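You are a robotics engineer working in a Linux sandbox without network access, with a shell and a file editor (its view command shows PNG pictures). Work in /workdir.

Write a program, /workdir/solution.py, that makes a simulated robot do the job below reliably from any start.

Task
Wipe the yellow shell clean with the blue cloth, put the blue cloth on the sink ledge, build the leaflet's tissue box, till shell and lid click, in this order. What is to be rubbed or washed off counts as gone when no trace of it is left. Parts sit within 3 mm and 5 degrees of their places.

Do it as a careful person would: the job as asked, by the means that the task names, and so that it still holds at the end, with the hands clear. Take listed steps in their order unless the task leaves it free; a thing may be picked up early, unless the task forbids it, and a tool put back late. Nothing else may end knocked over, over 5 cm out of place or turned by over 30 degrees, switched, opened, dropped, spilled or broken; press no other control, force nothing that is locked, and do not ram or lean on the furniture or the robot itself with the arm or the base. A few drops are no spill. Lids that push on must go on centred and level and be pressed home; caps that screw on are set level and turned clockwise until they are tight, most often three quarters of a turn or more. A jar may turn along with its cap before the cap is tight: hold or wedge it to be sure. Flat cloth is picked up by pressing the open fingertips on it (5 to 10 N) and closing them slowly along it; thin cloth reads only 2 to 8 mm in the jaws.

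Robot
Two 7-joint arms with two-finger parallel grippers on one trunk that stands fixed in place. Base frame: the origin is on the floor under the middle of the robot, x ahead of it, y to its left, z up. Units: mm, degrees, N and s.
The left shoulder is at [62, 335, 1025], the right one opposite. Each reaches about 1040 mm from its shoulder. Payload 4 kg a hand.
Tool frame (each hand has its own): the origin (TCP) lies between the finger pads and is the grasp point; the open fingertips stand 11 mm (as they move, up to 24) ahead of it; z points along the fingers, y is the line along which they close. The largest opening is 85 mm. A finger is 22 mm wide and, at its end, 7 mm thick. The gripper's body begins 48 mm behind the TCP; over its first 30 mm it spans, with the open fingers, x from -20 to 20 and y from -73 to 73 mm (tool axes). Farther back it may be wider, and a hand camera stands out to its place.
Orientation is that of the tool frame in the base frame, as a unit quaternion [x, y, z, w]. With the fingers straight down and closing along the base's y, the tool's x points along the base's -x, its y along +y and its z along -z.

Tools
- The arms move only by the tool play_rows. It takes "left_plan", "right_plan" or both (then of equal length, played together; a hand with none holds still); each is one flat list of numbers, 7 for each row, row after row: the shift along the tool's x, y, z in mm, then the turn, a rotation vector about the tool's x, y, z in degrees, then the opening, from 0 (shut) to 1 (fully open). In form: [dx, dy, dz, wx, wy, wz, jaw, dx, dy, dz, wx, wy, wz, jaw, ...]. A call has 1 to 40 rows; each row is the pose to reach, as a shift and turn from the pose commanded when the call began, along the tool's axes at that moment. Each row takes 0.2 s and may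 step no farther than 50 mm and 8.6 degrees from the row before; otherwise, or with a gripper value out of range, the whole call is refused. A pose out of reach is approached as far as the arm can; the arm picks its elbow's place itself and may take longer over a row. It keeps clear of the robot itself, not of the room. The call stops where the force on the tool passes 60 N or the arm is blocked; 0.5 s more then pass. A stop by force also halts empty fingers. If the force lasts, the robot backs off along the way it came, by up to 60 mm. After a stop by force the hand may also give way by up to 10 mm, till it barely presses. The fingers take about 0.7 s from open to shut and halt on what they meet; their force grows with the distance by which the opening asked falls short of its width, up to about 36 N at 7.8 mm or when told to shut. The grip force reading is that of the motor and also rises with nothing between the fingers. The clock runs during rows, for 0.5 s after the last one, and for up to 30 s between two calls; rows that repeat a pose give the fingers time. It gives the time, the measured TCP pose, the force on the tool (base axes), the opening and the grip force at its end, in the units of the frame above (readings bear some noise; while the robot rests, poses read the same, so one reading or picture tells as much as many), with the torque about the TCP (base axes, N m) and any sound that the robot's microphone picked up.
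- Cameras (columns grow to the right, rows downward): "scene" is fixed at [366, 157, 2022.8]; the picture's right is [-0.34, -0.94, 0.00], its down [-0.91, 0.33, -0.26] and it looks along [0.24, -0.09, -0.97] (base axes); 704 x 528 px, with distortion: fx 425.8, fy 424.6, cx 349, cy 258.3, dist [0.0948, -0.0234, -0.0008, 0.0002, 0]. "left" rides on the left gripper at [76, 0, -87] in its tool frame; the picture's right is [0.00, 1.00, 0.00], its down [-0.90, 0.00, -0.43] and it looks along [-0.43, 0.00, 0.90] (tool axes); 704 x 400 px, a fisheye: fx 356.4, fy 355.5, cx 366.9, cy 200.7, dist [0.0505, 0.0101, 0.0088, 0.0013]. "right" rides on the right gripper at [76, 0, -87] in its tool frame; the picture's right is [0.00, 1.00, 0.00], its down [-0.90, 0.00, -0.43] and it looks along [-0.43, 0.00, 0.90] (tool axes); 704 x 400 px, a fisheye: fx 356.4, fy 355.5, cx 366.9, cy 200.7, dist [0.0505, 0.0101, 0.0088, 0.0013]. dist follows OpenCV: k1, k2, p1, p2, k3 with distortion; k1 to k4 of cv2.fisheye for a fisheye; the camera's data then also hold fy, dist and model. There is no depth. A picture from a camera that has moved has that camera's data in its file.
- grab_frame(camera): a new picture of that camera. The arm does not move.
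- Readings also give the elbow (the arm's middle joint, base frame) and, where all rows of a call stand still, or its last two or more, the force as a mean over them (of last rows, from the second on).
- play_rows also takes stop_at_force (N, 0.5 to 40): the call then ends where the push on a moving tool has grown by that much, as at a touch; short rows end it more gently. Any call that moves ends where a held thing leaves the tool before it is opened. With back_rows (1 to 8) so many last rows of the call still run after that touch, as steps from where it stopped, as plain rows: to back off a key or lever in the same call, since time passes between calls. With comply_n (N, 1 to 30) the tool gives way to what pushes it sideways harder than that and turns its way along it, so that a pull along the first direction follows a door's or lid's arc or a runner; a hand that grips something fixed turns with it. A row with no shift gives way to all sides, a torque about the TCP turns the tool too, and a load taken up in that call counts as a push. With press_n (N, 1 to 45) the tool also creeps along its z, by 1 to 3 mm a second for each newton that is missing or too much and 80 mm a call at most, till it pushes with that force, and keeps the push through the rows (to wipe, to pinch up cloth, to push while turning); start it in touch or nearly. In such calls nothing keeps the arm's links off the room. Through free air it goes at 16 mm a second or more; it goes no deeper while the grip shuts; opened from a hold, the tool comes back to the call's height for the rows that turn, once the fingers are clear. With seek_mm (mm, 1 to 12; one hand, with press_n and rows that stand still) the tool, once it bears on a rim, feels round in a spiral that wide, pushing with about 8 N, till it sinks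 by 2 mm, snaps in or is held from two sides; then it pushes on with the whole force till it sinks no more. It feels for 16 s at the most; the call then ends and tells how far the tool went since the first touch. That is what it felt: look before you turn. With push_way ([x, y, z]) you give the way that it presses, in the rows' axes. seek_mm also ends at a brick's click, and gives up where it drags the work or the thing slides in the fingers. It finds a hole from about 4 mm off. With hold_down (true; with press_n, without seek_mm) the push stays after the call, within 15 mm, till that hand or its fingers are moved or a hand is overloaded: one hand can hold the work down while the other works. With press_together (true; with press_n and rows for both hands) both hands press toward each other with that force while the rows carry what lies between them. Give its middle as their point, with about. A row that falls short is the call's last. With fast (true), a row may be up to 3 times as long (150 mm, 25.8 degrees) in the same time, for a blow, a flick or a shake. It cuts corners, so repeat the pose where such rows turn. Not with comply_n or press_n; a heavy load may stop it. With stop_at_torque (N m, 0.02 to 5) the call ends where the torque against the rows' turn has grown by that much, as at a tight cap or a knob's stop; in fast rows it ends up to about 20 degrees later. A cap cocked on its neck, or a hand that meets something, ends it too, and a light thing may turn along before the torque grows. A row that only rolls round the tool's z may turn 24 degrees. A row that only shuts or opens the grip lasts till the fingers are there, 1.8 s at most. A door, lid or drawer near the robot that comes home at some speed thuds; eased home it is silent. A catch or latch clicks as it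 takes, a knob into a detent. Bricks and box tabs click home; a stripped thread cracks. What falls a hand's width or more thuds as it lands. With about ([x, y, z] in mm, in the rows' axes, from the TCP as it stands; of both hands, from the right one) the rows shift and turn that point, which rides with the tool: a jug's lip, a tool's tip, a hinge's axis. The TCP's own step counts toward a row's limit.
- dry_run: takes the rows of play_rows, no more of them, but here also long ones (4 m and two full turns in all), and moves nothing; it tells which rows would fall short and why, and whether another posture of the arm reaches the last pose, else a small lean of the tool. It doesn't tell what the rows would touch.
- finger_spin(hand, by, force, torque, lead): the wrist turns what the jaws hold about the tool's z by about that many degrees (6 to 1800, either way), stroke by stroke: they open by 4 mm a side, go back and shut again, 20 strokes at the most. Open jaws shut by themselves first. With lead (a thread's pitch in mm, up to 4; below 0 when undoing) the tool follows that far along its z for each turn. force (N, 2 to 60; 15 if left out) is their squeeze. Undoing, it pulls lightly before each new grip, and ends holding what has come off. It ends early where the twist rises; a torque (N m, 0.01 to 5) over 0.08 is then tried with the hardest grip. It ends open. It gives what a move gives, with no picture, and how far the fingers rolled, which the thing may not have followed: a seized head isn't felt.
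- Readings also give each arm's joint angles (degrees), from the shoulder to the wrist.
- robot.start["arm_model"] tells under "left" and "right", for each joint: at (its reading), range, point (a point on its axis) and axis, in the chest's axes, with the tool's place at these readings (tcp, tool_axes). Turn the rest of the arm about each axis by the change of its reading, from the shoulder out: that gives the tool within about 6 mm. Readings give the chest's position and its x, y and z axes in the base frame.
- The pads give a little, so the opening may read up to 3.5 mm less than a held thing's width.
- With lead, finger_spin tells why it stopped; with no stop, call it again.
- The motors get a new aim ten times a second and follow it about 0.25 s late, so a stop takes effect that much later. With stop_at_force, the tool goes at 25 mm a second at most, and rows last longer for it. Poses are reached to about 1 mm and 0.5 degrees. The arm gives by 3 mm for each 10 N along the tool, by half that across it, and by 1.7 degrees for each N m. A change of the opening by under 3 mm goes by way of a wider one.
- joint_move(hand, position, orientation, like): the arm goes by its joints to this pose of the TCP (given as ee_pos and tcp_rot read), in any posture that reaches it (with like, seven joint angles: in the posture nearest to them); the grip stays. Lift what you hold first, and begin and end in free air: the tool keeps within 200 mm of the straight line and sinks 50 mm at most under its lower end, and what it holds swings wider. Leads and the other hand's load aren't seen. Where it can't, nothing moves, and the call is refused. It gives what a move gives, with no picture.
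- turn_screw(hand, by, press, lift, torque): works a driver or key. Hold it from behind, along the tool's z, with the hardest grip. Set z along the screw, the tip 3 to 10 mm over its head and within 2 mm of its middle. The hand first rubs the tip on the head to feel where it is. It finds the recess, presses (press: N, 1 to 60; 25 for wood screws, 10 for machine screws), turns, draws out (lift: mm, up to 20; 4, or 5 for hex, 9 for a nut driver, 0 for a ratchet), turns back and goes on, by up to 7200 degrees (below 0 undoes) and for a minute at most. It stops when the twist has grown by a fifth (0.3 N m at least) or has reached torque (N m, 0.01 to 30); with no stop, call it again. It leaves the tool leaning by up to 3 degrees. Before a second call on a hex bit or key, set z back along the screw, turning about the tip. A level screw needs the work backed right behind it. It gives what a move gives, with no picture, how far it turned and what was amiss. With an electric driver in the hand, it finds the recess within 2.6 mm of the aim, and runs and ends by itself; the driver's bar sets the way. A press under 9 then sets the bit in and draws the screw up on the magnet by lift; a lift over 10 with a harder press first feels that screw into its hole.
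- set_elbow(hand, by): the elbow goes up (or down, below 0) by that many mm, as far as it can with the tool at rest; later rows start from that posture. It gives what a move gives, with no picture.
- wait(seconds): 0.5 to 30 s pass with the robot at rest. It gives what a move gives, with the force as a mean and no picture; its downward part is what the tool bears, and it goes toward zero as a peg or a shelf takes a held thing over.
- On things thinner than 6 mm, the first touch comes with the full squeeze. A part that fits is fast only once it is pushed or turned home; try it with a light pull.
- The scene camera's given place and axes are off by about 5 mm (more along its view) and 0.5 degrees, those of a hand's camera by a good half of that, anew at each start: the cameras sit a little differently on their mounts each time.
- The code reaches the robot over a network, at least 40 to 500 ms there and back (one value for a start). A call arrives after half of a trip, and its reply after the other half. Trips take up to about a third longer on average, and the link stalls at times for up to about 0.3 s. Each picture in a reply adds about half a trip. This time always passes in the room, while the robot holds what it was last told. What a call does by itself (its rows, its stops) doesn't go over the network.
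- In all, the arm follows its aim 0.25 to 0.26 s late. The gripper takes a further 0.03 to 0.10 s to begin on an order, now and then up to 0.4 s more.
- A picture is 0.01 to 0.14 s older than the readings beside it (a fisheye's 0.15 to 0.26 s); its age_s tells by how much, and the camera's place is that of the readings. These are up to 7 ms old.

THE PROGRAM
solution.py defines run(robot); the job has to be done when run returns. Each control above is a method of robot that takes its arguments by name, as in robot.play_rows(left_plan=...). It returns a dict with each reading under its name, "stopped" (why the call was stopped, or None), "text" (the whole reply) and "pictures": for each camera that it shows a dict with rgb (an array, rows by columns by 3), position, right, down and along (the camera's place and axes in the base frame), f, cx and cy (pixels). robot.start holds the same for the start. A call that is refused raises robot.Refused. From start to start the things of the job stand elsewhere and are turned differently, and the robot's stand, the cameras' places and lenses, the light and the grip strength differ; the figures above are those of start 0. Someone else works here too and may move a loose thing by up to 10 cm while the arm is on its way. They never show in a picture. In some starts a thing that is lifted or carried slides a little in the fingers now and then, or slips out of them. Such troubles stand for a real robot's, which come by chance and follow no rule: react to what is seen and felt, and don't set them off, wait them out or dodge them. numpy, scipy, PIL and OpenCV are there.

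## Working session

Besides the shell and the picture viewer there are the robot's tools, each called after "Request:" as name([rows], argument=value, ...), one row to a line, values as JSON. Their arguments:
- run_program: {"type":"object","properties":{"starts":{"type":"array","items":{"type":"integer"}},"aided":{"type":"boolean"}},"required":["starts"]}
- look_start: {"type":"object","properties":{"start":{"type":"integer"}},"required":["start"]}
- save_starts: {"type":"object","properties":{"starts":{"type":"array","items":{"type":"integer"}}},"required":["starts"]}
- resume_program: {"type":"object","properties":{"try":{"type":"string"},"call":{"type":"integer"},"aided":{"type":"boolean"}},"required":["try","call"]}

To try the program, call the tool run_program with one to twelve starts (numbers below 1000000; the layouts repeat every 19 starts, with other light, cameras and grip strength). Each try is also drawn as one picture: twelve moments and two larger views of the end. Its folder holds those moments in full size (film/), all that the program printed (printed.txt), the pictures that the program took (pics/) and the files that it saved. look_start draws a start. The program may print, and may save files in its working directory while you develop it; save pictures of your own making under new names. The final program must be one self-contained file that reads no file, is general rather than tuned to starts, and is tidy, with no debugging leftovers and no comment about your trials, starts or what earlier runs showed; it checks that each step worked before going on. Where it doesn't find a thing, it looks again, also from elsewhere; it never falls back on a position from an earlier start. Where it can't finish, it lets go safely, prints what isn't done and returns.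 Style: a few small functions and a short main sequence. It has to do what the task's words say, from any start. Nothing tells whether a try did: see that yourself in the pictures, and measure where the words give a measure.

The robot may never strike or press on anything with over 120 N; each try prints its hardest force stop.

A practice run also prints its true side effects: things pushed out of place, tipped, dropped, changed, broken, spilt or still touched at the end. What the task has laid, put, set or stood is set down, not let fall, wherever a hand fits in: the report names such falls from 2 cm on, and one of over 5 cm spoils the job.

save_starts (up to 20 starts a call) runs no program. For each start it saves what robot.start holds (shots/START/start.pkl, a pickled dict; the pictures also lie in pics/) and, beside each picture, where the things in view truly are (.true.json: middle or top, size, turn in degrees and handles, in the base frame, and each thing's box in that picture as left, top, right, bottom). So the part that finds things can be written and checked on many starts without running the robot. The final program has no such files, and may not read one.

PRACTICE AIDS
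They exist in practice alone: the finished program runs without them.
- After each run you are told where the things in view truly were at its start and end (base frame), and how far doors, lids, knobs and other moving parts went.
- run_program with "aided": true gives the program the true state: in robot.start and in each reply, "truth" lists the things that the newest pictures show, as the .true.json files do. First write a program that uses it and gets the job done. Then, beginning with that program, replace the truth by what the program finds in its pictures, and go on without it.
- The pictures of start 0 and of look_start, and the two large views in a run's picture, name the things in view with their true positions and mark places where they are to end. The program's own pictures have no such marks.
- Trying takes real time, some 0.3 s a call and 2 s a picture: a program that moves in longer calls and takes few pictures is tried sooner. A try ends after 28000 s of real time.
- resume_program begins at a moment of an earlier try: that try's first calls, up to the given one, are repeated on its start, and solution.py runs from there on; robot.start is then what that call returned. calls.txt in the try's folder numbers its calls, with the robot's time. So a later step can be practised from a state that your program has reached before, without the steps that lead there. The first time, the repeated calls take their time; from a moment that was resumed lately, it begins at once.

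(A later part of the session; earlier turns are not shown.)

```bash
cd /workdir; sed -n 1,330p src/d_job.py
```

```text
# ---------------------------------------------------------------- planning

# Boxes, as their lowest and highest corners, that have to be free of other parts.
BUILD_ROOM = [((-112, -48, -300), (112, 48, 300)), ((-55, -82, 30), (90, 82, 300))]
WIPE_ROOM = [((-110, -130, -300), (110, 50, 300)), ((-120, -230, 30), (120, 0, 300)),
             ((-130, -290, 60), (130, 0, 300)), ((-130, 0, 30), (25, 112, 300))]
ROUND_ABOUT = (0, 0), (1.2, 0), (-1.2, 0), (0, 1.3), (0, -1.3), (2.4, 1), (-2.4, -1), (-1, 2.5), (1, -2.5)
NEVER = 99                       # the count of extra grasps for what cannot be done


def clearance(boxes, frames, points):
    """How near points come to boxes, for one frame or each of many; below zero inside."""
    local = apply(inv(frames), points)
    return np.min([np.maximum(low - local, local - high).max(-1).min(-1)
                   for low, high in np.array(boxes)], 0)


def hand_room(part, hold):
    """The boxes, in the tool's axes, that the fingers, the hand's body and its camera take up."""
    inner, outer = part.grip_at(hold).width / 2, part.grip_at(hold).jaws[0] / 2
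    return [((-12, inner, -48), (12, outer + 14, 22)), ((-12, -outer - 14, -48), (12, -inner, 22)),
            ((-20, inner, -48), (20, outer + 30, -18)), ((-20, -outer - 30, -48), (20, -inner, -18)),
            ((-22, -75, -120), (22, 75, -48)), ((0, -35, -130), (105, 35, -62))]


def squared(grip, hold):
    """A part's pose in the tool, once the pads have centred it and turned it square."""
    off = grip @ hold
    return shift(off[0, 3], 0, off[2, 3]) @ turn(y=rotvec(off)[1]) @ inv(hold)


def rubbing(face, x, z, gap):
    """The cloth hand, slanting down at the shell's -y wall, its fingertips a gap from (x, z)."""
    return face @ shift(x, -36 - gap, z) @ turn(x=60) @ turn(z=90) @ DOWN @ shift(z=-24)


class Bench:
    """The two arms and what is known of the counter."""

    def __init__(self, robot):
        self.arms = self.left, self.right = Arm(robot, 'left'), Arm(robot, 'right')
        self.poses, self.homes, self.built = {}, {}, []
        self.ledge = self.cloth = self.low = self.high = None

    def use(self, arm):
        """Gives the work area over to one arm."""
        self.other(arm).park()
        return arm

    def other(self, arm):
        return self.left if arm is self.right else self.right

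    def nearest(self, pose):
        return min(self.arms, key=lambda arm: arm.excess(pose @ DOWN))

    def others(self, part):
        return np.vstack([apply(pose, p.body) for p, pose in self.poses.items() if p.name != part.name])

    def loose(self):
        """The parts that stand free on the counter."""
        return [part for part in (BASE, PACK, SHELL, POT) if part in self.poses and part not in self.built]

    def crowd(self, part, pose, hold):
        """The other parts that the hand would meet in taking one."""
        return [p for p, place in self.poses.items() if p.name != part.name
                and clearance(hand_room(part, hold), pose @ hold, apply(place, p.body)) < 1]

    def stands_free(self, part, pose):
        """Whether a part can be taken by its usual grip."""
        if part in (FRAME, LID):
            if distance(pose, self.homes[part]) < 8 and tilt_of(pose) < 4:
                return True
            _, y, z = apply(pose, part.body).max(0)
            if y > self.high[1] + 5 or z > COUNTER + part.size[2] + 5:
                return False
        return part.pinch is part.grip or not any(self.crowd(part, pose, hold) for hold in part.grip.holds)

    def plan(self, part, start, goal, arms=None):
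        """The best (arm, start, hold) to carry a part to a goal in one grasp, or None."""
        options, holds = [], part.grip.holds
        if not self.stands_free(part, start):
            if goal[2, 3] > COUNTER + 3:
                return None
            holds = part.pinch.holds
        starts = [start @ turn(z=spin) for spin in part.spins]
        if part is POT and distance(start, goal) < 30:
            starts = [start @ turn(z=yaw_of(goal) - yaw_of(start))]
        least = max(self.nearest(start).excess(start @ shift(z=30) @ holds[0]), 0)
        for arm, pose, hold in ((a, p, h) for a in arms or self.arms for p in starts for h in holds):
            excess = arm.excess(shift(z=30) @ pose @ hold)
            if excess > least + 20:
                continue
            pick = arm.leaned(pose @ hold)
            place = goal @ inv(squared(inv(pick) @ pose, hold))
            twist = max(abs(arm.twist(pick)), abs(arm.twist(place)))
            stretch = arm.excess(shift(z=part.mouth + 15) @ place)
            if twist < 140 and stretch < -3:
                room = clearance(hand_room(part, hold), np.array([pick, place]), self.others(part))
                askew = abs((inv(pose) @ pick)[2, 1]) * 100
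                cost = (max(excess, -40) + max(stretch, -40) / 2 + max(twist - 70, 0) / 2
                        + 5 * askew - 8 * room.clip(max=12).sum() - 15 * pick[2, 3])
                options.append((cost, (arm, pose, hold)))
        return min(options, key=lambda option: option[0])[1] if options else None

    def detours(self, part, start, goal, arms=None):
        return 0 if self.plan(part, start, goal, arms) else 1

    def best_spot(self, part, room, detours, movable=(), aside=20, keep=None):
        """The place for a part that takes the fewest extra grasps, and what is in the way there.

        detours counts such grasps for a place; keep is a room, with its frame, to stay out of.
        """
        spots = level_poses(grid(*(np.arange(a, b, 15) for a, b in zip(self.low + 45, self.high)),
                                 [COUNTER], range(0, 360, 15 if part is not POT else 90)).reshape(-1, 4))
        bodies = apply(spots, part.body)
        inside = ((bodies[..., :2] > self.low + 12) & (bodies[..., :2] < self.high)).all((1, 2))
        usable = inside & (clearance(*keep, bodies) > 8 if keep else True)
        spots, bodies = spots[usable], bodies[usable]
        others = [p for p in self.poses if p.name != part.name]
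        space = np.array([clearance(room, spots, apply(self.poses[p], p.body)) for p in others])
        costs = ([1.2 if p in movable else NEVER for p in others] @ (space < 0)
                 + norm(spots[:, :2, 3] - (self.low[0] + 140, aside), axis=1) / 900
                 - np.where(space < 0, 25, space).min(0).clip(max=25) / 50)
        for p in {PACK, SHELL}.intersection(others).difference(self.built):
            costs += 0.5 * (clearance(p.room, self.poses[p], bodies) < 0)
        cost, best = NEVER / 2, None
        for i in np.argsort(costs):
            if costs[i] >= cost - 0.2:
                break
            cost, best = min((cost, best), (costs[i] + detours(spots[i]), i), key=lambda c: c[0])
        if best is None:
            raise GiveUp(f'there is no place for the {part.name}')
        return spots[best], [p for p, gap in zip(others, space[:, best]) if gap < 0]

    def move_aside(self, part, keep):
        detours = lambda spot: NEVER * self.detours(part, self.poses[part], spot)
        self.bring(part, self.best_spot(part, part.room, detours, keep=keep)[0])

    def free_spot(self, part, room, detours, aside=20):
        """A place for a part, cleared of what was in the way."""
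        movable = self.loose()
        while True:
            spot, in_the_way = self.best_spot(part, room, detours, movable, aside)
            try:
                for other in in_the_way:
                    movable.remove(other)
                    self.persist(other, lambda: self.move_aside(other, (room, spot)))
                return spot
            except GiveUp:
                continue

    # ------------------------------------------------------------ finding things

    def overview(self, arm, x, y, gap=430):
        point = shift(x, y, COUNTER)
        return self.use(arm).look(arm.facing(point @ turn(z=arm.heading(point @ DOWN) / 2), gap, 25))

    def find_cloth(self, near):
        for dx, dy in ((0, 0), (100, 0), (0, 220), (150, 260)):
            self.cloth = cloth_in(self.overview(self.right, near[0, 3] + dx, near[1, 3] + dy))
            if self.cloth is not None:
                return self.cloth
        raise GiveUp('the cloth is not to be seen')

    def overviews(self):
        """Views of the whole counter from the ledge to the parts board."""
        x, y = self.low
        return [self.overview(arm, x + dx, y + dy)
                for arm, dy in ((self.right, 170), (self.left, 600)) for dx in (130, 300)]

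    def spot(self, shapes, views, middle, span):
        """Searches views round a point for a part in any of its shapes; tells whether it was there."""
        part, found = shapes[0], []
        heights = {0, 22 if part in (FRAME, LID) else 8}
        if self.built:
            heights |= {22, 36, part.seat[2, 3]}
        for shape in shapes:
            in_holder = shape is DIVIDER and self.homes
            near, reach = (self.homes[DIVIDER][:2, 3], 10) if in_holder else (middle, span)
            if shape is FALLEN_DIVIDER:
                views = [view.without([apply(self.poses[BASE], BASE.body)]) for view in views]
            pose = search(shape, views, near - reach, near + reach, [COUNTER + h for h in heights])
            shown = max(view.shows(apply(pose, shape.body)) for view in views)
            if shape is not FALLEN_DIVIDER or shown > 0.6:
                found.append((agreement(shape, views, pose), shape, pose))
        share, shape, pose = max(found, key=lambda candidate: candidate[0], default=(0, None, None))
        if share < {DIVIDER: 0.62, FALLEN_DIVIDER: 0.75}.get(shape, 0.5):
            return False
        self.poses.pop(part.twin, None)
        self.poses[part] = levelled(pose)
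        self.poses[shape] = oriented(shape, views, pose if tilt_of(pose) > 4 else levelled(pose))
        return True

    def spot_anywhere(self, shapes, views):
        return self.spot(shapes, views, self.low + (240, 400), np.array([240, 480]))

    def find(self, part, near):
        """Looks for a part afresh, standing or fallen, near a pose first, then all over."""
        arm, middle = self.nearest(near), near[:2, 3]
        shapes = [part, part.twin] if part in (DIVIDER, POT) else [part]
        for offsets in (((-20, -70), (30, 70)), ((-110, 30), (90, -30))):
            views = [self.overview(arm, *(middle + offset), 340) for offset in offsets]
            if self.spot(shapes, views, middle, 200):
                return
        if not self.spot_anywhere(shapes, self.overviews()):
            raise GiveUp(f'the {part.name} is not to be seen')

    def calibrate(self, arm):
        """Finds how the camera sits on the hand, from the shell seen at several turns of the wrist."""
        top = shift(*self.poses[SHELL][:3, 3]) @ shift(z=SHELL.size[2])
        top = top @ turn(z=arm.heading(top @ DOWN))
        mount, pose = arm.camera.mount, on_counter(self.poses[SHELL])
        views = [self.use(arm).look(arm.facing(top @ shift(y=y) @ turn(z=yaw), gap, pitch))
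                 for y, yaw, gap, pitch in ((0, 100, 240, 0), (90, 0, 230, 0), (0, 0, 290, 25),
                                            (-90, 0, 230, 0), (0, -100, 240, 0))]
        pose = fit(SHELL, views, pose, SLIDING + MOUNT, (14, 10, 7, 5, 3, 2, 1.5, 1, 1))
        if min(agreement(SHELL, [view], pose) for view in views) < 0.45:
            arm.camera.mount = mount
            raise Setback('the views of the shell disagree')
        self.poses[SHELL] = oriented(SHELL, views, pose)

    def survey(self):
        """Finds the cloth on its ledge and all parts, and sets the bounds of the work area."""
        for arm in self.arms:
            arm.unfold()
        self.ledge = shift(*self.find_cloth(shift(470, -440))[:3, 3]) @ shift(-4, -30)
        self.low = self.ledge[:2, 3] + (-53, 155)
        views = self.overviews()
        for view in views[1::2]:
            view.camera.white = np.median(chroma(view.rgb[60:300, 150:550]), (0, 1))
        for part in (SHELL, BASE, PACK, POT, LID, FRAME, DIVIDER):
            near = self.poses[LID] if part is DIVIDER else shift(*self.low + (200, 350))
            if not (self.spot([part], views, near[:2, 3], 170) if part is DIVIDER
                    else self.spot_anywhere([part], views)):
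                self.find(part, near)
            if part is SHELL:
                for arm in self.arms:
                    self.persist(SHELL, lambda: self.calibrate(arm))
        self.homes = dict(self.poses)
        self.high = np.array([self.low[0] + 420, self.homes[DIVIDER][1, 3] - 60])

    def locate(self, arm, part, hold):
        """Measures a part from across and from just above its grasp, where the hand then stays."""
        guess, things = self.poses[part], self.others(part)
        beside = things[norm(things[:, :2] - (guess @ hold)[:2, 3], axis=1) < 85, 2] - guess[2, 3]
        height = max([part.size[2] + 32, *beside + 25])
        above = shift(z=height - hold[2, 3]) @ hold
        over = levelled(guess) @ turn(z=yaw_of(hold @ DOWN) + 90) @ shift(z=max(part.size[2] + 85, height + 25))
        views = [self.use(arm).look(arm.leaned(arm.handier(over @ DOWN) @ shift(10), guess))]
        pose = fit(part, views, guess, SLIDING, (10, 6, 4, 2.5, 1.5))
        views.append(arm.look(arm.leaned(pose @ above, pose @ hold)))
        pose = best_fit(part, views, [pose, fit(part, views, pose, LEVEL)], LOOSE)
        if tilt_of(pose) < 2.5:
            pose = fit(part, views, levelled(pose), LEVEL, (2.5, 1.5, 1))
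        if min(agreement(part, [view], pose) for view in views) < (0.4 if part is BASE else 0.45):
            raise Setback('it is not where it was')
        if part is POT:
            pose = pose @ turn(z=yaw_of(guess) - yaw_of(pose))
        self.poses[part] = oriented(part, views, pose)
        return self.poses[part]

    def inspect(self, arm):
        """Measures the box as far as it is built; gives the views."""
        anchor = SHELL if SHELL in self.built else BASE
        for _ in range(3):
            guess = self.poses[anchor]
            top = arm.handier(guess @ shift(z=anchor.size[2]) @ DOWN)
            views = [self.use(arm).look(arm.leaned(top @ shift(x, y, -105), top))
                     for x, y in ((20, -18), (-15, 18))]
            cover = [apply(self.poses[part], part.body) for part in self.built
                     if part in ((PACK, FRAME) if anchor is BASE else (POT, LID))]
            bare = [view.without(cover) for view in views]
            pose = best_fit(anchor, bare, [guess @ shift(x) for x in range(-18, 19, 6)], SLIDING)
            found = agreement(anchor, bare, pose) > 0.55
            if not found:
                self.find(anchor, guess)
                pose = self.poses[anchor]
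            self.poses.update({part: on_counter(pose) @ part.seat for part in self.built})
            if found:
                return views
        raise GiveUp('the box is not to be made out')

    def check_hold(self, arm):
        """Sees anew where the load is in the hand, since it may have slid down."""
        if arm.load not in (BASE, DIVIDER):
            views = [arm.look()]
            guesses = [shift(z=-z) @ arm.pose @ arm.held for z in range(0, 28, 7)]
            pose = best_fit(arm.load, views, guesses, HELD)
            if agreement(arm.load, views, pose) > 0.5:
                arm.held = inv(arm.pose) @ pose

    # ------------------------------------------------------------ handling parts

    def persist(self, part, step, done=lambda: False):
        """Repeats a step after each setback, with the hands clear and the things found again."""
        for attempt in range(8):
            try:
                return step()
            except Setback as setback:
                print(f'{part.name}: {setback}; trying again')
                if setback.dropped_at is not None:
                    self.poses[part] = setback.dropped_at
            self.let_go()
            with contextlib.suppress(Setback):
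                if done():
                    return
                neighbours = [p for p in self.loose() if p is not part] if attempt % 2 else []
                for thing in [*neighbours, part]:
                    self.find(thing, self.poses[thing])
        raise GiveUp(f'the {part.name} could not be handled')

    def let_go(self):
        """Puts back what the hands still hold, then opens and raises them."""
        for arm in sorted(self.arms, key=lambda arm: bool(arm.load)):
            with contextlib.suppress(Setback):
                if arm.load is CLOTH:
                    self.lay_cloth()
                elif arm.load:
                    self.set_down(arm, self.poses[arm.load])
            if arm.load:
                arm.load = None
                arm.feel(shift(z=COUNTER + 26 - arm.pose[2, 3]) @ arm.pose)
            if arm.opening < 85:
                arm.grip(min(arm.read('grip_width') + 6, 85))
                arm.back_off(max(CLEAR + 25 - arm.pose[2, 3], 40))
                arm.grip(85)

    def grasp(self, arm, part, pose, hold):
        """Closes the hand on a part from just above it; gives the part's pose in the tool."""
        goal = arm.leaned(pose @ hold)
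```

```bash
cd /workdir; sed -n 328,717p src/d_job.py
```

```text
    def grasp(self, arm, part, pose, hold):
        """Closes the hand on a part from just above it; gives the part's pose in the tool."""
        goal = arm.leaned(pose @ hold)
        arm.grip(part.grip_at(hold).jaws[0])
        above = goal @ shift(z=(part.size[2] + 32 - hold[2, 3]) / hold[2, 2])
        if arm.feel(above, 6, 6):
            raise Setback('the fingers met something')
        arm.settle(above)
        if arm.feel(goal, 6, 6) and distance(arm.pose, goal) > 4:
            raise Setback('the fingers met something')
        arm.settle(goal)
        held = squared(inv(arm.pose) @ pose, hold)
        askew = abs((inv(pose) @ goal)[2, 1])
        if not -2.5 < arm.grip(0) - part.grip_at(hold).width < 2.5 + 40 * askew:
            raise Setback('the grasp missed')
        return held

    def make_room(self, part, hold):
        """Moves away a tall neighbour that the hand would meet; tells whether there was one."""
        pose = self.poses[part]
        for other in self.crowd(part, pose, hold):
            if other in (SHELL, POT) and other not in self.built and part.name != POT.name:
                self.persist(other, lambda: self.move_aside(other, (part.room, pose)))
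                return True

    def stage(self, part, goal, arms=None):
        """Puts a part on a free place from which one grasp takes it to a goal."""
        def detours(spot):
            return NEVER * (self.detours(part, spot, goal, arms) or self.detours(part, self.poses[part], spot))

        self.bring(part, self.free_spot(part, part.room, detours))

    def fetch(self, part, goal, arms=None):
        """Picks a part up for a goal, by way of another place if need be; gives the arm."""
        for _ in range(6):
            start, fallen = self.poses[part], part.tipping is None and part.twin in self.poses
            if fallen and self.stands_free(part, goal):
                return self.hand_over(part, goal)
            plan = not fallen and self.plan(part, start, goal, arms)
            if not plan:
                self.stage(part, goal, arms)
                continue
            arm, self.poses[part], hold = plan
            if self.make_room(part, hold):
                continue
            if goal[2, 3] > COUNTER + 3 and self.built:
                self.inspect(arm)
            pose = self.locate(arm, part, hold)
            if part.lift and tilt_of(pose) < 3 and abs(pose[2, 3] - COUNTER - part.lift) < 2.8:
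                self.poses[part.twin] = on_counter(pose)
            elif distance(pose, start) < 25 and abs(yaw_of(inv(plan[1]) @ pose)) < 20:
                arm.held, arm.load = self.grasp(arm, part, pose, hold), part
                arm.rise(45 if part is DIVIDER else 28, 7)
                return arm
        raise Setback('it keeps changing its place')

    def hand_over(self, part, goal):
        """One hand lifts a fallen part and holds it out; the other, which is given, takes it by its top."""
        fallen = part.twin
        givers = sorted(self.arms, key=lambda arm: arm.excess(self.poses[fallen] @ DOWN))
        plans = [self.plan(part, goal, goal, [self.other(giver)]) for giver in givers]
        if not any(plans):
            raise GiveUp(f'the place of the {part.name} is out of reach')
        taker, _, hold = plans[0] or plans[1]
        giver = self.other(taker)
        lean = tilt_of(fallen.tipping) / 2
        meeting = (shift(min(self.low[0] + 220, 690), 0, CLEAR + 1.3 * lean)
                   @ turn(x=-lean * giver.sign) @ turn(z=-90 * giver.sign))
        self.fetch(fallen, meeting, [giver])
        giver.travel(meeting @ inv(giver.held), meeting[2, 3])
        self.check_hold(giver)
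        pose = max((giver.pose @ giver.held @ fallen.tipping @ turn(z=spin) for spin in part.spins),
                   key=lambda p: distance(p @ hold @ taker.camera.mount, giver.pose @ giver.camera.mount))
        taker.travel(pose @ hold @ shift(z=-80))
        taker.held, taker.load = self.grasp(taker, part, pose, hold), part
        giver.grip(fallen.grip.jaws[0])
        giver.back_off(80)
        giver.grip(85)
        giver.park()
        del self.poses[fallen]
        return taker

    def carry(self, arm, goal):
        """Takes the load to above a goal; one that a fall would tip over stays low while it can."""
        over = shift(z=CLEAR + 12 - goal[2, 3]) @ goal @ inv(arm.held)
        body, things = apply(arm.pose @ arm.held, arm.load.body), self.others(arm.load)
        things = things[things[:, 2] > body[:, 2].min() - 15, :2]
        line = np.linspace(arm.pose[:3, 3], [*over[:2, 3], arm.pose[2, 3]], 40)
        swing = norm((body - line[0])[:, :2], axis=1).max() + 35
        free = (norm(line[:, None, :2] - things, axis=2) > swing).all(1) & (arm.load not in (BASE, PACK, SHELL))
        self.use(arm)
        if free[0]:
            arm.travel(arm.leaned(shift(*line[free.cumprod().sum() - 1] - over[:3, 3]) @ over), 0)
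        if not free.all():
            arm.travel(arm.leaned(over), over[2, 3])
        self.check_hold(arm)

    def set_down(self, arm, goal):
        self.carry(arm, goal)
        place = goal @ inv(arm.held)
        if arm.feel(arm.leaned(shift(z=35) @ place), 4, 6):
            raise Setback('something is in the way')
        arm.feel(arm.leaned(shift(z=-12) @ place))
        self.release(arm, arm.load, goal)

    def release(self, arm, part, pose):
        arm.grip(min(part.grip.jaws[1], arm.read('grip_width') + 15))
        self.poses[part] = pose
        arm.rise(pose[2, 3] + part.size[2] + 40 - arm.pose[2, 3])
        arm.grip(85)

    def bring(self, part, goal):
        self.set_down(self.fetch(part, goal), goal)

    # ------------------------------------------------------------ wiping

    def marks(self):
        """The dirtier long wall of the shell, as the turn that makes it -y, and the marks on it."""
        arm, found = self.nearest(self.poses[SHELL]), []
        for spin in (0, 180):
            face = self.poses[SHELL] @ turn(z=spin)
            views = [self.use(arm).look(arm.leaned(arm.handier(face @ shift(0, -y, z) @ DOWN),
                                                   face @ shift(z=40)))
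                     for y, z in ((140, 160), (205, 150))]
            face = fit(SHELL, views, face, SLIDING)
            if agreement(SHELL, views, face) < 0.4:
                raise Setback('it is not where it was')
            found.append((turn(z=spin), marks_in(views, face)))
        return max(found, key=lambda wall: len(wall[1]))

    def pinch(self, face):
        """How the left hand reaches the shell's +y wall, leaning along it if need be; or None."""
        for pitch in range(0, 41, 5):
            hold = SHELL.pinch.holds[0] @ turn(y=pitch)
            if self.left.excess(shift(z=50) @ face @ hold) < -10:
                return hold

    def wiping_place(self, spin):
        def detours(face):
            hand, hold = rubbing(face, 0, 38, 80), self.pinch(face)
            if (hold is None or not -80 < yaw_of(face) < 20 or hand[0, 3] < self.low[0] + 20
                    or not -400 < self.right.excess(hand) < -60):
                return NEVER
            return self.detours(SHELL, self.poses[SHELL], face @ spin) + (tilt_of(hold @ DOWN) / 45) ** 2

        return self.free_spot(SHELL, WIPE_ROOM, detours, -170)

    def present(self, spin):
        """Stands the shell where the left hand can hold it and the right one wipe the dirty wall."""
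        face = self.wiping_place(spin)
        self.bring(SHELL, face @ spin)
        hold = spin @ self.pinch(face)
        pose = self.locate(self.left, SHELL, hold)
        if distance(pose, face) > 20 or abs(yaw_of(inv(face @ spin) @ pose)) > 20:
            raise Setback('it is not where it was put')
        self.grasp(self.left, SHELL, pose, hold)
        return pose @ spin

    def take_cloth(self):
        arm = self.right
        for _ in range(4):
            view = arm.look(arm.facing(self.cloth, 260, 15))
            cloth = cloth_in(view)
            if cloth is None:
                raise Setback('the cloth is not where it was')
            self.cloth = cloth
            arm.grip(51)
            arm.travel(arm.leaned(shift(z=50) @ cloth @ DOWN))
            arm.feel(shift(z=-55) @ arm.pose, 3, 3)
            closing = np.r_[0.6, np.linspace(0.6, 0, 11), 0, 0]
            arm.play([[0, 0, 0, 0, 0, 0, jaw] for jaw in closing], press_n=8)
            arm.opening = 0
            arm.rise(60)
            if arm.read('grip_width') > 1.5:
                arm.load = CLOTH
                return
            arm.grip(85)
        raise Setback('the cloth did not come up')

    def rub(self, face, marks):
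        arm = self.right
        low = np.min([*marks, (-30, 0, 30)], 0) - (20, 0, 2)
        high = np.max([*marks, (30, 0, 46)], 0) + (20, 0, 0)
        (left, _, bottom), (right, _, top) = np.clip([low, high], (-80, -99, 24), (80, 99, 60))
        arm.travel(rubbing(face, 0, 45, 100), CLEAR + 150)
        arm.follow([rubbing(face, 0, 38, 40)], 15)
        if not arm.feel(rubbing(face, 0, 38, -5), 5):
            raise Setback('the cloth did not touch it')
        middle = (bottom + top) / 2
        strokes = ((left, middle), (left, bottom), (right, bottom), (right, top), (left, top),
                   (left, middle), (right, middle), (0, middle))
        for _ in range(3):
            gap = -36 - (inv(face) @ arm.pose @ shift(z=24))[1, 3]
            arm.follow([rubbing(face, x, z, gap) for x, z in strokes], 15, press_n=6,
                       push_way=(inv(arm.pose) @ face)[:3, 1].tolist())
        arm.follow([rubbing(face, 0, 45, 100)], 15)

    def lay_cloth(self):
        """Lays the hanging cloth along the ledge, foot first."""
        arm = self.right
        arm.travel(self.ledge @ shift(0, 45, 150) @ DOWN, CLEAR + 150)
        arm.follow([self.ledge @ shift(0, 40, 110) @ DOWN, self.ledge @ shift(0, -35, 50) @ DOWN], 12)
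        arm.feel(self.ledge @ shift(0, -35, 24) @ DOWN, 3)
        arm.grip(50)
        arm.rise(100)
        arm.grip(85)

    def cloth_to_ledge(self):
        """Sees to it that the cloth lies on the ledge."""
        for _ in range(5):
            try:
                if self.right.load:
                    self.lay_cloth()
                x, y = (inv(self.ledge) @ self.find_cloth(self.ledge))[:2, 3]
                if abs(x) < 25 and abs(y) < 70:
                    return
                self.take_cloth()
            except Setback as setback:
                print(f'{CLOTH}: {setback}; trying again')
                self.let_go()
        raise GiveUp('the cloth would not stay on the ledge')

    def wipe_wall(self, spin, marks):
        self.cloth_to_ledge()
        face = self.present(spin)
        self.take_cloth()
        self.rub(face, marks)
        self.left.grip(SHELL.pinch.jaws[0])
        self.left.rise(70)
        self.left.grip(85)
        self.left.park()
        self.cloth_to_ledge()

    def wipe_shell(self):
        spin, marks = self.persist(SHELL, self.marks)
        for _ in range(5):
            self.persist(SHELL, lambda: self.wipe_wall(spin, marks))
            spin, marks = self.persist(SHELL, self.marks)
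            if not len(marks):
                return
        raise GiveUp('marks are left on the shell')

    # ------------------------------------------------------------ building

    def reaches(self, box, spare=0):
        """Whether the parts from the board can go into a box at this pose."""
        return all(self.plan(part, self.poses[part], shift(z=spare) @ box @ part.seat) for part in ON_BOARD)

    def building_place(self):
        def detours(box):
            if not self.reaches(box, 15):
                return NEVER
            return sum(self.detours(p, self.poses[p], box @ p.seat) for p in (BASE, PACK, SHELL, POT))

        box = self.poses[BASE]
        if clearance(BUILD_ROOM, box, self.others(BASE)) > 3 and detours(box) < 2:
            return box
        return self.free_spot(BASE, BUILD_ROOM, detours)

    def place_base(self):
        box = self.building_place()
        if box is not self.poses[BASE]:
            self.bring(BASE, box)
        hold = inv(box) @ self.left.handier(box @ shift(z=18) @ DOWN)
        if not self.reaches(self.locate(self.left, BASE, hold)):
            raise Setback('it is out of reach')

    def clicked(self):
        """Whether one more part has clicked in than has been built in."""
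        return self.left.clicks + self.right.clicks > sum(part.clicks for part in self.built)

    def click(self, arm):
        """Presses ever harder till the tabs click."""
        for force in (6, 10, 13, 16, 20, 25):
            if not self.clicked():
                arm.press(force)
        arm.ease()
        return self.clicked()

    def insert(self, arm, part):
        """Lowers a part into its seat, trying round about if it catches."""
        seat = self.poses[BASE] @ part.seat
        self.carry(arm, seat)
        for x, y in ROUND_ABOUT:
            goal = seat @ shift(x, y) @ inv(arm.held)
            if part is DIVIDER:
                goal = shift(z=max(seat[2, 3] + 97 - goal[2, 3], 0)) @ goal
            over = shift(z=max(seat[2, 3] + part.mouth + 6, CLEAR - 25) - seat[2, 3]) @ goal
            if arm.pose[2, 3] > over[2, 3] + 20:
                arm.follow([shift(z=20) @ over], 15)
            mouth = shift(z=part.mouth + 5) @ goal
            if not arm.feel(mouth, 4, 6):
                arm.settle(mouth)
                arm.feel(shift(z=-3) @ goal, 4, 3 if part.mouth < 20 else 5)
            gap = arm.pose[2, 3] - goal[2, 3]
            if gap < {DIVIDER: 40, FRAME: 8, SHELL: 4.5, LID: 4.5}.get(part, 3):
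                if not part.clicks or self.click(arm):
                    return
            arm.rise(max(part.mouth + 6 - gap, 8), 5)
            self.check_hold(arm)
        raise Setback('it would not go in')

    def square_stack(self, arm):
        """Lines the frame and the pack up in the middle of the base, between the fingers."""
        arm.grip(80)
        goal = self.poses[BASE] @ FRAME.seat @ shift(z=4) @ DOWN
        goal = min(goal, goal @ turn(z=180), key=lambda pose: norm(rotvec(inv(arm.pose) @ pose)))
        arm.feel(goal)
        arm.settle(goal)
        arm.grip(53)

    def off_seat(self, part):
        return norm((self.poses[BASE] @ part.seat - self.poses[part])[:2, 3])

    def height_of(self, arm, point):
        """Feels with a shut finger how far above a point a top is."""
        goal = arm.handier(point @ DOWN) @ shift(z=-fingertip(0))
        arm.grip(0)
        arm.travel(shift(z=25) @ goal, 0)
        if arm.feel(shift(z=-6) @ goal, 4, 3):
            arm.press(6)
        height = arm.pose[2, 3] - goal[2, 3]
        arm.rise(40)
        arm.grip(85)
        return height

    def seated(self, part):
        """Whether a part that has been let go sits in its place."""
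        if part.clicks:
            return self.clicked()
        if self.off_seat(part) > 30:
            return False
        arm = min(self.arms, key=lambda arm: distance(arm.pose, self.poses[BASE]))
        views = self.inspect(arm)
        seat = self.poses[BASE] @ part.seat
        if part is DIVIDER:
            return abs(self.height_of(arm, seat @ turn(z=-90) @ shift(5, 0, part.size[2]))) < 3
        pose = fit(part, views, seat, SLIDING)
        off, askew = inv(seat) @ pose, inv(pose) @ fit(part, views, pose, LOOSE)
        seen = agreement(part, views, pose) > 0.5 and in_colour(part, views, pose[None], 2)[0] > 0.12
        square = abs(yaw_of(off)) < 4 and tilt_of(askew) < 4.5 and abs(askew[2, 3]) < 4.5
        return seen and norm(off[:2, 3]) < 2.5 and (square or part is POT)

    def mend_box(self, part):
        """After a setback, takes a part off the box and sets right what it has shifted there."""
        if part in (FRAME, SHELL, LID) and self.off_seat(part) < 60 and self.poses[part][2, 3] > COUNTER + 4:
            self.stage(part, self.poses[BASE] @ part.seat)
        if self.built[-1] in (PACK, FRAME) and not self.seated(self.built[-1]):
            below = self.built.pop()
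            self.find(below, self.poses[below])
            self.add(below, 1)

    def fit_in(self, part, again):
        if again:
            self.mend_box(part)
        arm = self.fetch(part, self.poses[BASE] @ part.seat)
        self.insert(arm, part)
        if part is FRAME:
            self.square_stack(arm)
        self.release(arm, part, self.poses[BASE] @ part.seat)
        if not self.seated(part):
            raise Setback('it is not in its place')

    def add(self, part, tries=0):
        tries = itertools.count(tries)
        self.persist(part, lambda: self.fit_in(part, next(tries)), lambda: self.seated(part))
        self.poses[part] = self.poses[BASE] @ part.seat
        self.built.append(part)

    def build(self):
        self.persist(BASE, self.place_base)
        self.built.append(BASE)
        for part in PARTS[1:]:
            self.add(part)


def run(robot):
    bench = Bench(robot)
    steps = [('finding the things', bench.survey), ('wiping the shell', bench.wipe_shell),
             ('putting the cloth on the ledge', bench.cloth_to_ledge), ('building the box', bench.build)]
    try:
        while steps:
            steps[0][1]()
            steps.pop(0)
    except Exception as reason:
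        print(f'Stopped: {reason}. Not done: {", ".join(name for name, _ in steps)}.')
    with contextlib.suppress(Setback, robot.Refused):
        bench.let_go()
        for arm in bench.arms:
            arm.park()
```

```bash
cd /workdir; cat dev/drop3.py dev/dA.py dev/harness.py dev/nowipe.py; cat lf.sh sm.sh; ls runs | tail -20
```

```text
# ---- injector 2: FLIP: parts that the hand turns over and drops on the counter once; DROP as in drop2
H.rng=None; H.drop={}; H.flip=None
_play=Arm.play
def fall(self,p):
    self.reading=self.robot.play_rows(**{self.side+'_plan':[0,0,0,0,0,0,min((self.read('grip_width')+25)/85,1)]*2+[0,0,-20,0,0,0,1]})
    self.reading=self.robot.wait(seconds=1.5); self.robot.grab_frame(camera='scene'); x=truth(p); P('LANDED',x['centre'],'tilt',x['tilt'],rel(p))
    self.load=None; self.opening=85
def play(self,rows,**o):
    p=self.load; b=H.bench
    if H.rng is None:
        H.rng=np.random.default_rng(int(self.robot.start['pictures']['left']['rgb'].sum())+SEED); H.drop={q:H.rng.uniform(*r) for q,r in DROP.items()}
    if p in H.drop and b.built and not o:
        rows=np.array(rows,float); seat=b.poses[BASE]@p.seat
        d=[norm((self.pose@nudge(r[:6])@self.held-seat)[:2,3]) for r in rows]
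        if min(d)<H.drop[p]:
            k=int(np.argmax(np.array(d)<H.drop[p])); want=H.drop.pop(p)
            if k:
                f=(d[k-1]-want)/(d[k-1]-d[k]); rows[k,:3]=rows[k-1,:3]+f*(rows[k,:3]-rows[k-1,:3])
            _play(self,rows[:k+1]); P('DROP',brief(p),'at %.0f'%want,brief(self.pose)); fall(self,p)
            raise Setback('it slipped out of the fingers',shift(*self.pose[:2,3],COUNTER))
    return _play(self,rows,**o)
Arm.play=play
_insert=Bench.insert
def insert(b,arm,p):
    if p in FLIP:
        FLIP.remove(p); seat=b.poses[BASE]@p.seat; s=b.free_spot(p,p.room,lambda s:NEVER*(b.detours(p,s,seat) or abs(arm.twist(s@inv(arm.held)))>120 or arm.excess(s@DOWN)>-60))
        b.set_down(arm,s); P('FLIP',brief(p)); b.poses[p.twin]=shift(z=-p.lift+2*(p is FRAME))@s; b.bring(p,s); P('FLIPPED',truth(p)['tilt'])
        raise Setback('it slipped out of the fingers',s)
    return _insert(b,arm,p)
Bench.insert=insert
SEED=2; DROP={}; FLIP=[FRAME,LID]; PARTS=(BASE,PACK,FRAME,SHELL,DIVIDER,LID)
_persist=Bench.persist
def persist(b,*a):
    if H.n>900: raise GiveUp('too long')
    return _persist(b,*a)
Bench.persist=persist
_lg=Bench.let_go
def let_go(b):
    _lg(b)
    if H.n>900 and not getattr(H,'over',0): H.over=1; raise RuntimeError('too long')
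Bench.let_go=let_go


# ================= development harness
import pickle, time, traceback, functools
np.set_printoptions(suppress=True, linewidth=200, precision=1)
NAMES={'green box base':BASE,'slim tissue pack':PACK,'steel press frame':FRAME,'yellow shell':SHELL,'green divider':DIVIDER,'toothpick pot':POT,'quilted lid':LID}
class H: held=None; q=None; t=0; n=0; T={}; depth=0; views=[]; log=None; bench=None; w0=time.time(); heard=[]
def P(*a): print('%6.1f #%d %s'%(H.t,H.n,' '*H.depth),*a,file=H.log,flush=True)
def tp(x):
    p=NAMES[x['name']]; return shift(*x['centre'][:2],x['centre'][2]-p.size[2]/2 if x['tilt']>0 else x['foot_top_z'][0])@turn(z=x['yaw']+90*(p is DIVIDER))
def truth(part):
    for n,p in NAMES.items():
        if p is part and n in H.T: return H.T[n]
def err(part,T):
    if part.tipping is not None and T is not None and truth(part.twin): x=truth(part.twin); return 'derr %s %s tilt %.1f/%d'%((T@np.r_[0,0,part.size[2]/2,1])[:3]-x['centre'],brief(T),tilt_of(T),x['tilt'])
    x=truth(part)
    if x is None or T is None: return 'at %s'%brief(T)
    D=inv(tp(x))@T; sym=360 if part.sign is not None else 180
    return 'err %s yaw %.1f tilt %.1f/%d'%(D[:3,3],0 if part is POT else (yaw_of(D)+sym/2)%sym-sym/2,tilt_of(T),x['tilt'])
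def brief(a):
    if isinstance(a,(Part,)): return a.name.split()[-1]+'_'*(a.tipping is not None)
    if isinstance(a,Arm): return a.side[0].upper()
    if isinstance(a,np.ndarray) and a.shape==(4,4): return '(%.0f,%.0f,%.0f|%.0f)'%(*a[:3,3],yaw_of(a) if a[2,2]>0 else yaw_of(a@DOWN))
    if isinstance(a,np.ndarray): return 'arr%d'%len(a)
    if isinstance(a,(tuple,list)): return '['+' '.join(map(brief,a))+']' if len(a)<4 and not any(isinstance(v,View) for v in a) else '..'
    if isinstance(a,(float,np.floating)): return '%.1f'%a
    return '' if callable(a) or a is None else str(a)[:30]
class Spy:
    def __init__(s,r): s.r=r; s.start=r.start; s.Refused=r.Refused; s.take(r.start)
    def take(s,d):
        H.t=d.get('time_s',H.t)
        for x in d.get('truth',[]):
            o=H.T.get(x['name']); p=NAMES.get(x['name'])
            if o and p and H.bench:
                A=min(H.bench.arms,key=lambda a:norm(np.subtract(d.get(a.side+'_ee_pos',a.pose[:3,3]),x['centre'])))
                if A.load and A.load is not CLOTH and A.load.name==p.name and p is H.held and A.side+'_tcp_rot' in d:
                    T=shift(*d[A.side+'_ee_pos']); T[:3,:3]=Rotation.from_quat(d[A.side+'_tcp_rot']).as_matrix(); q=(inv(T)@np.r_[x['centre'],1])[:3]
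                    if H.q is not None and norm(q-H.q)>2.5: P('   ~SLID',brief(p),q-H.q,'tilt',x['tilt'],'tcp',brief(T),'w',d[A.side+'_grip_width'])
                    H.q=q
                elif norm(np.subtract(x['centre'],o['centre']))>(12 if p is H.held else 2.5) or abs(x['tilt']-o['tilt'])>5:
                    P('   ~MOVED',brief(p),o['centre'],'->',x['centre'],'yaw',o['yaw'],x['yaw'],'tilt',x['tilt'],'tcp',np.round(d.get(A.side+'_ee_pos',[])))
            H.T[x['name']]=x
        for l in d.get('text','').splitlines():
            if l.startswith('heard'): P('   ~',l[:80])
        st=d.get('stopped')
        if st and 'as much as was asked' not in st: P('   ~stop',st[:110])
    def __getattr__(s,k):
        def f(**kw):
            d=getattr(s.r,k)(**kw); H.n+=1; s.take(d); return d
        return f
def wrap(cls,name,after=None,before=True):
    f=getattr(cls,name)
    def g(self,*a,**k):
        if before: P(name,*map(brief,a)); H.depth+=1
        try: r=f(self,*a,**k)
        except (Setback,GiveUp) as e:
            if not getattr(e,'told',0): P('!!',type(e).__name__,name,e,'w',[float(a.read('grip_width')) for a in H.bench.arms]); e.told=1
            raise
        finally: H.depth-=before
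        if after:
            m=after(self,r,*a)
            if m: P(' =',name,m)
        return r
    setattr(cls,name,g)
def _look(arm,v,*a):
    v.n=H.n; H.views.append(dict(n=H.n,side=arm.side,tool=v.tool,opening=float(arm.read('grip_width')),mount=arm.camera.mount,white=arm.camera.white,truth=dict(H.T),
        poses={p.name+'_'*(p.tipping is not None):T for p,T in H.bench.poses.items()}))
_ag=agreement
def agreement(part,views,pose):
    r=_ag(part,views,pose); H.heard=(H.heard+[round(float(r),2)])[-3:]; return r
def rel(part):
    x,b=truth(part),truth(BASE)
    if x and b: D=inv(tp(b)@part.seat)@tp(x); return 'true off seat %s yaw %.0f tilt %d'%(D[:3,3],(yaw_of(D)+90)%180-90,x['tilt'])
    return ''
def _init(b,r,*a): H.bench=b
wrap(Bench,'__init__',_init,False); wrap(Arm,'look',_look,False)
wrap(Bench,'spot',lambda b,r,s,*a:(lambda p:'%s %s %s ag %s'%(brief(p),r if not b.built else r*1,err(p,b.poses.get(p)) if r else '',[H.heard[-1]]))(s[-1] if s[-1] in b.poses else s[0]),False)
wrap(Bench,'calibrate',lambda b,r,arm:'%s ag %s'%(err(SHELL,b.poses[SHELL]),H.heard))
wrap(Bench,'locate',lambda b,r,arm,p,h:'%s %s ag %s'%(brief(p),err(p,r),H.heard[-2:]),False)
wrap(Bench,'inspect',lambda b,r,arm:'%s %s ag %s'%(brief(arm),err(BASE,b.poses[BASE]),H.heard[-1]),False)
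wrap(Bench,'check_hold',lambda b,r,arm:'%s ag %s'%(err(arm.load,arm.pose@arm.held),H.heard[-1]),False)
wrap(Bench,'grasp',lambda b,r,arm,p,*a:setattr(H,'held',p) or setattr(H,'q',(inv(arm.pose)@np.r_[truth(p)['centre'],1])[:3] if truth(p) else None) or '%s w %.1f lean %.0f'%(brief(arm),arm.read('grip_width'),tilt_of(arm.pose@DOWN)),False)
wrap(Bench,'seated',lambda b,r,p:'%s ag %s %s'%(r,H.heard[-1],rel(p)),False)
wrap(Bench,'insert',lambda b,r,arm,p:rel(p) or 'ok',False)
wrap(Bench,'height_of',lambda b,r,*a:brief(r),False)
wrap(Bench,'marks',lambda b,r:'spin %.0f n %d %s'%(yaw_of(r[0]),len(r[1]),(r[1].min(0)[::2],r[1].max(0)[::2]) if len(r[1]) else ''),False)
wrap(Bench,'find_cloth',lambda b,r,*a:'%s true %s'%(brief(r),H.T.get('blue cloth',{}).get('centre')),False)
wrap(Bench,'take_cloth',lambda b,r:'w %.1f'%b.right.read('grip_width'),False)
wrap(Arm,'press',lambda arm,r,f:'%d z %.1f F %s'%(f,arm.pose[2,3],arm.read('wrist_force')),False)
wrap(Arm,'feel',lambda arm,r,g,*a:r and 'touch %s short %.1f F %s'%(brief(arm.pose),distance(arm.pose,g),arm.read('wrist_force')),False)
for n in ('find','bring','present','rub','lay_cloth','place_base','fit_in','move_aside','let_go','hand_over','stage','mend_box'): wrap(Bench,n)
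_run=run
def run(robot):
    H.log=open('log.txt','w')
    try: _run(Spy(robot))
    except Exception: P(traceback.format_exc()); print(traceback.format_exc()[-600:])
    finally:
        for p in PARTS[1:]: P('END',brief(p),rel(p))
        P('wall',time.time()-H.w0,'cpu',time.process_time()); pickle.dump(H.views,open('views.pkl','wb'))
Bench.wipe_shell=Bench.cloth_to_ledge=lambda self:None
#!/bin/bash
# lf.sh RUN pattern [n]: filtered log from pattern
sed -n "/$2/,\$p" runs/$1/log.txt | grep -v "= inspect\|find \|let_go\|mend_box\|  bring\|= press" | cut -c1-${4:-140} | head -${3:-60}
#!/bin/bash
# sm.sh RUN : setbacks, slides, moved things and end offsets of each start
for d in /workdir/runs/$1_start*; do echo "== ${d##*start} $(grep -h END $d/log.txt | sed 's/.*END//; s/true off seat//; s/tilt 0//; s/yaw -\?0//; s/  */ /g; s/ \]/]/g; s/\[ /[/g' | tr -d '\n' | sed 's/  */ /g')"
grep -h '!!\|~SLID\|~stop\|Traceback\|= marks\|pop\|take_cloth' $d/log.txt | sed 's/  */ /g; s/ w \[.*//' | cut -c1-${2:-110}; done
024_start107
024_start108
024_start109
024_start110
024_start111
025_start105
026_start101
026_start104
026_start107
026_start108
027_start1
027_start11
027_start12
027_start16
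027_start7
027_start9
028_start10
028_start12
028_start15
028_start8
```

```bash
cd /workdir; ./lf.sh 028_start8 "FLIPPED" 45 150; echo; ./lf.sh 028_start10 "FLIPPED" 40 150
```

```text
 388.5 #189   FLIPPED 180
 388.5 #189   !! Setback fit_in it slipped out of the fingers w [85.6, 85.0]
 388.5 #189   = seated False ag 0.89 true off seat [ 22.8 133.6 -58.5] yaw 7 tilt 180
 404.7 #196    = spot frame 1 err [ 0.1  1.2 14.5] yaw -0.3 tilt 0.0/180 ag [0.9]
 404.7 #196  fit_in frame 1
 415.1 #202     = seated True ag 0.96 true off seat [-0.9  0.5  0. ] yaw 0 tilt 0
 415.1 #202   stage frame (555,-25,908|52) 
 432.5 #207        ~MOVED frame [463.0, 74.0, 858.0] -> [449.0, 48.0, 858.0] yaw 60.0 60.0 tilt 180 tcp [490. 124. 913.]
 434.0 #209     !! Setback locate it is not where it was w [85.6, 85.0]
 434.0 #209   = seated False ag 0.34 true off seat [ -6.4 129.1 -58.5] yaw 7 tilt 180
 446.3 #215    = spot shell 1 err [0.3 0.4 0.3] yaw -0.0 tilt 0.0/0 ag [0.81]
 456.9 #221    = spot pot 1 err [-0.7 -0.9  0.7] yaw 0.0 tilt 0.0/0 ag [0.29]
 478.9 #228    = spot frame 1 err [-0.6  0.7 15. ] yaw -0.1 tilt 0.0/180 ag [0.92]
 478.9 #228  fit_in frame 2
 490.0 #234     = seated True ag 0.92 true off seat [-0.9  0.5  0. ] yaw 0 tilt 0
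 490.0 #234   stage frame (555,-25,908|52) 
 509.8 #241      = locate frame err [-0.4  0.4 14.8] yaw 0.2 tilt 0.0/180 ag [0.86, 0.84]
 509.8 #241     hand_over frame (672,-122,850|-135)
 538.3 #254       = locate frame_ derr [-0.4  0.2  0.2] (449,48,850|60) tilt 0.0/180 ag [0.84, 0.74]
 561.9 #269       = grasp L w 56.0 lean 0
 563.7 #270         ~MOVED frame [448.0, 48.0, 859.0] -> [447.0, 48.0, 886.0] yaw 60.0 60.0 tilt 180 tcp [467.  84. 907.]
 572.2 #271         ~MOVED frame [447.0, 48.0, 886.0] -> [608.0, 9.0, 1080.0] yaw 60.0 7.0 tilt 90 tcp [ 608.   30. 1121.]
 573.8 #273       = check_hold derr [0.  1.1 0.3] (608,2,1080|-89) tilt 89.4/90 ag 0.85
 598.2 #285       = grasp R w 55.7 lean 91
 613.0 #292      = check_hold err [ 1.5 -0.2  1.8] yaw -0.2 tilt 4.7/4 ag 0.86
 624.5 #294      = feel touch (670,-122,870|45) short 17.6 F [0.1 0.  0.3]
 651.0 #309    = locate frame err [-0.2 -0.4  0.6] yaw -0.0 tilt 0.0/0 ag [0.79, 0.71]
 673.6 #323    = grasp R w 56.0 lean 0
 681.1 #328    = check_hold err [0.2 0.  1.6] yaw 0.3 tilt 0.4/0 ag 0.76
 696.6 #337    = feel touch (556,-23,928|53) short 4.7 F [-0.2  0.6 -0.2]
 696.6 #337    = insert true off seat [0.5 0.3 0. ] yaw 0 tilt 0
 715.7 #351    = seated True ag 0.8 true off seat [0.5 0.3 0. ] yaw 0 tilt 0
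 715.7 #351  fit_in shell 0
 734.7 #363    = locate shell err [ 0.   0.1 -0. ] yaw 0.1 tilt 0.0/0 ag [0.89, 0.78]
 761.2 #379    = grasp R w 72.1 lean 0
 770.8 #383    = check_hold err [ 1.  -0.2  1.1] yaw 0.3 tilt 0.0/0 ag 0.85
 788.8 #392      ~ heard: snap
 788.8 #392    = feel touch (570,-6,911|53) short 3.5 F [ 0.9  1.2 -0.7]
 788.8 #392    = insert true off seat [ 0. -0.  0.] yaw 0 tilt 0
 793.0 #395    = seated True ag 0.85 true off seat [ 0. -0.  0.] yaw 0 tilt 0
 793.0 #395  fit_in divider 0
 820.2 #408    = locate divider err [ 0.1  0.2 -0.4] yaw -0.2 tilt 0.0/0 ag [0.86, 0.82]
 829.5 #414    = grasp L w 2.8 lean 0
 836.0 #417    = check_hold err [-1.5  0.2 -0.4] yaw -0.4 tilt 0.2/1 ag 0.82
 847.0 #422    = insert true off seat [-0.6  0.6 17. ] yaw 0 tilt 0

1076.3 #519   FLIPPED 178
1076.3 #519   !! Setback fit_in it slipped out of the fingers w [84.6, 85.1]
1076.3 #519   = seated False ag 0.8 true off seat [  37.9 -148.4  -77. ] yaw 0 tilt 178
1085.3 #525    = spot lid 1 err [ 0.2 -0.3 -5.2] yaw -0.4 tilt 0.0/178 ag [0.95]
1085.3 #525  fit_in lid 1
1109.9 #537    = locate lid err [ 0.2 -0.3 -6. ] yaw -0.5 tilt 0.0/178 ag [0.91, 0.92]
1109.9 #537   stage lid (587,-10,928|150) 
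1109.9 #537     hand_over lid (630,138,850|150)
1109.9 #537      stage lid_ (655,0,1082|90) [R]
1125.7 #543         = locate lid_ derr [ 0.1 -0.4 -0. ] (629,138,851|-30) tilt 0.0/178 ag [0.89, 0.87]
1136.4 #549         = grasp L w 72.0 lean 0
1138.3 #550           ~MOVED lid [629.0, 138.0, 857.0] -> [630.0, 137.0, 884.0] yaw -30.0 -30.0 tilt 180 tcp [665. 117. 897.]
1140.5 #551           ~MOVED lid [630.0, 137.0, 884.0] -> [598.0, 152.0, 981.0] yaw -30.0 -30.0 tilt 180 tcp [634. 131. 994.]
1142.2 #553         = check_hold derr [-0.5 -0.3  1. ] (598,152,975|-30) tilt 0.3/180 ag 0.87
1147.6 #554           ~MOVED lid [599.0, 152.0, 981.0] -> [599.0, 155.0, 891.0] yaw -30.0 -30.0 tilt 179 tcp [634. 135. 904.]
1150.7 #555           ~MOVED lid [599.0, 155.0, 891.0] -> [599.0, 154.0, 857.0] yaw -30.0 -30.0 tilt 180 tcp [634. 134. 870.]
1150.7 #555         = feel touch (634,134,870|-30) short 12.8 F [0.3 0.5 1.2]
1183.6 #571       = locate lid_ derr [-0.  -0.2  0.8] (599,154,851|150) tilt 0.0/180 ag [0.92, 0.92]
1212.1 #587       = grasp R w 71.9 lean 2
1214.2 #588         ~MOVED lid [600.0, 154.0, 857.0] -> [599.0, 154.0, 886.0] yaw -30.0 -30.0 tilt 178 tcp [564. 174. 896.]
1220.3 #589         ~MOVED lid [599.0, 154.0, 886.0] -> [655.0, -7.0, 1080.0] yaw -30.0 77.0 tilt 90 tcp [ 655.  -18. 1121.]
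1222.0 #591       = check_hold derr [-0.  -0.8  0.8] (655,-1,1081|-90) tilt 90.4/90 ag 0.68
1254.7 #607       = grasp L w 72.0 lean 90
1270.3 #614      = check_hold err [ 0.8 -0.5  0.7] yaw -0.3 tilt 0.1/2 ag 0.69
1282.2 #616      = feel touch (628,138,874|-30) short 13.6 F [-0.5  0.5  0.1]
1308.2 #631    = locate lid err [-0.2 -0.3  0.7] yaw 0.1 tilt 0.0/0 ag [0.92, 0.88]
1327.8 #642    = grasp L w 71.9 lean 0
1334.5 #646    = check_hold err [ 0.7 -0.3  1.2] yaw -0.3 tilt 0.4/0 ag 0.77
1347.7 #653    = feel touch (586,-9,952|-30) short 5.3 F [-0.2 -0.2  1.3]
1353.6 #656      ~ heard: snap
1356.0 #658    = insert true off seat [-0.1 -0.6  0. ] yaw 0 tilt 0
1360.1 #661    = seated True ag 0.77 true off seat [-0.1 -0.6  0. ] yaw 0 tilt 0
1364.8 #662  END pack true off seat [-0.9 -0.1  0. ] yaw 0 tilt 0
1364.8 #662  END frame true off seat [-0.9 -0.1  0. ] yaw 0 tilt 0
1364.8 #662  END shell true off seat [-0.  0.  0.] yaw 0 tilt 0
1364.8 #662  END divider true off seat [-1.4  0.2  0. ] yaw -0 tilt 0
1364.8 #662  END lid true off seat [-0.1 -0.6  0. ] yaw 0 tilt 0
1364.8 #662  wall 1582.2720980644226 cpu 54.278247274
```

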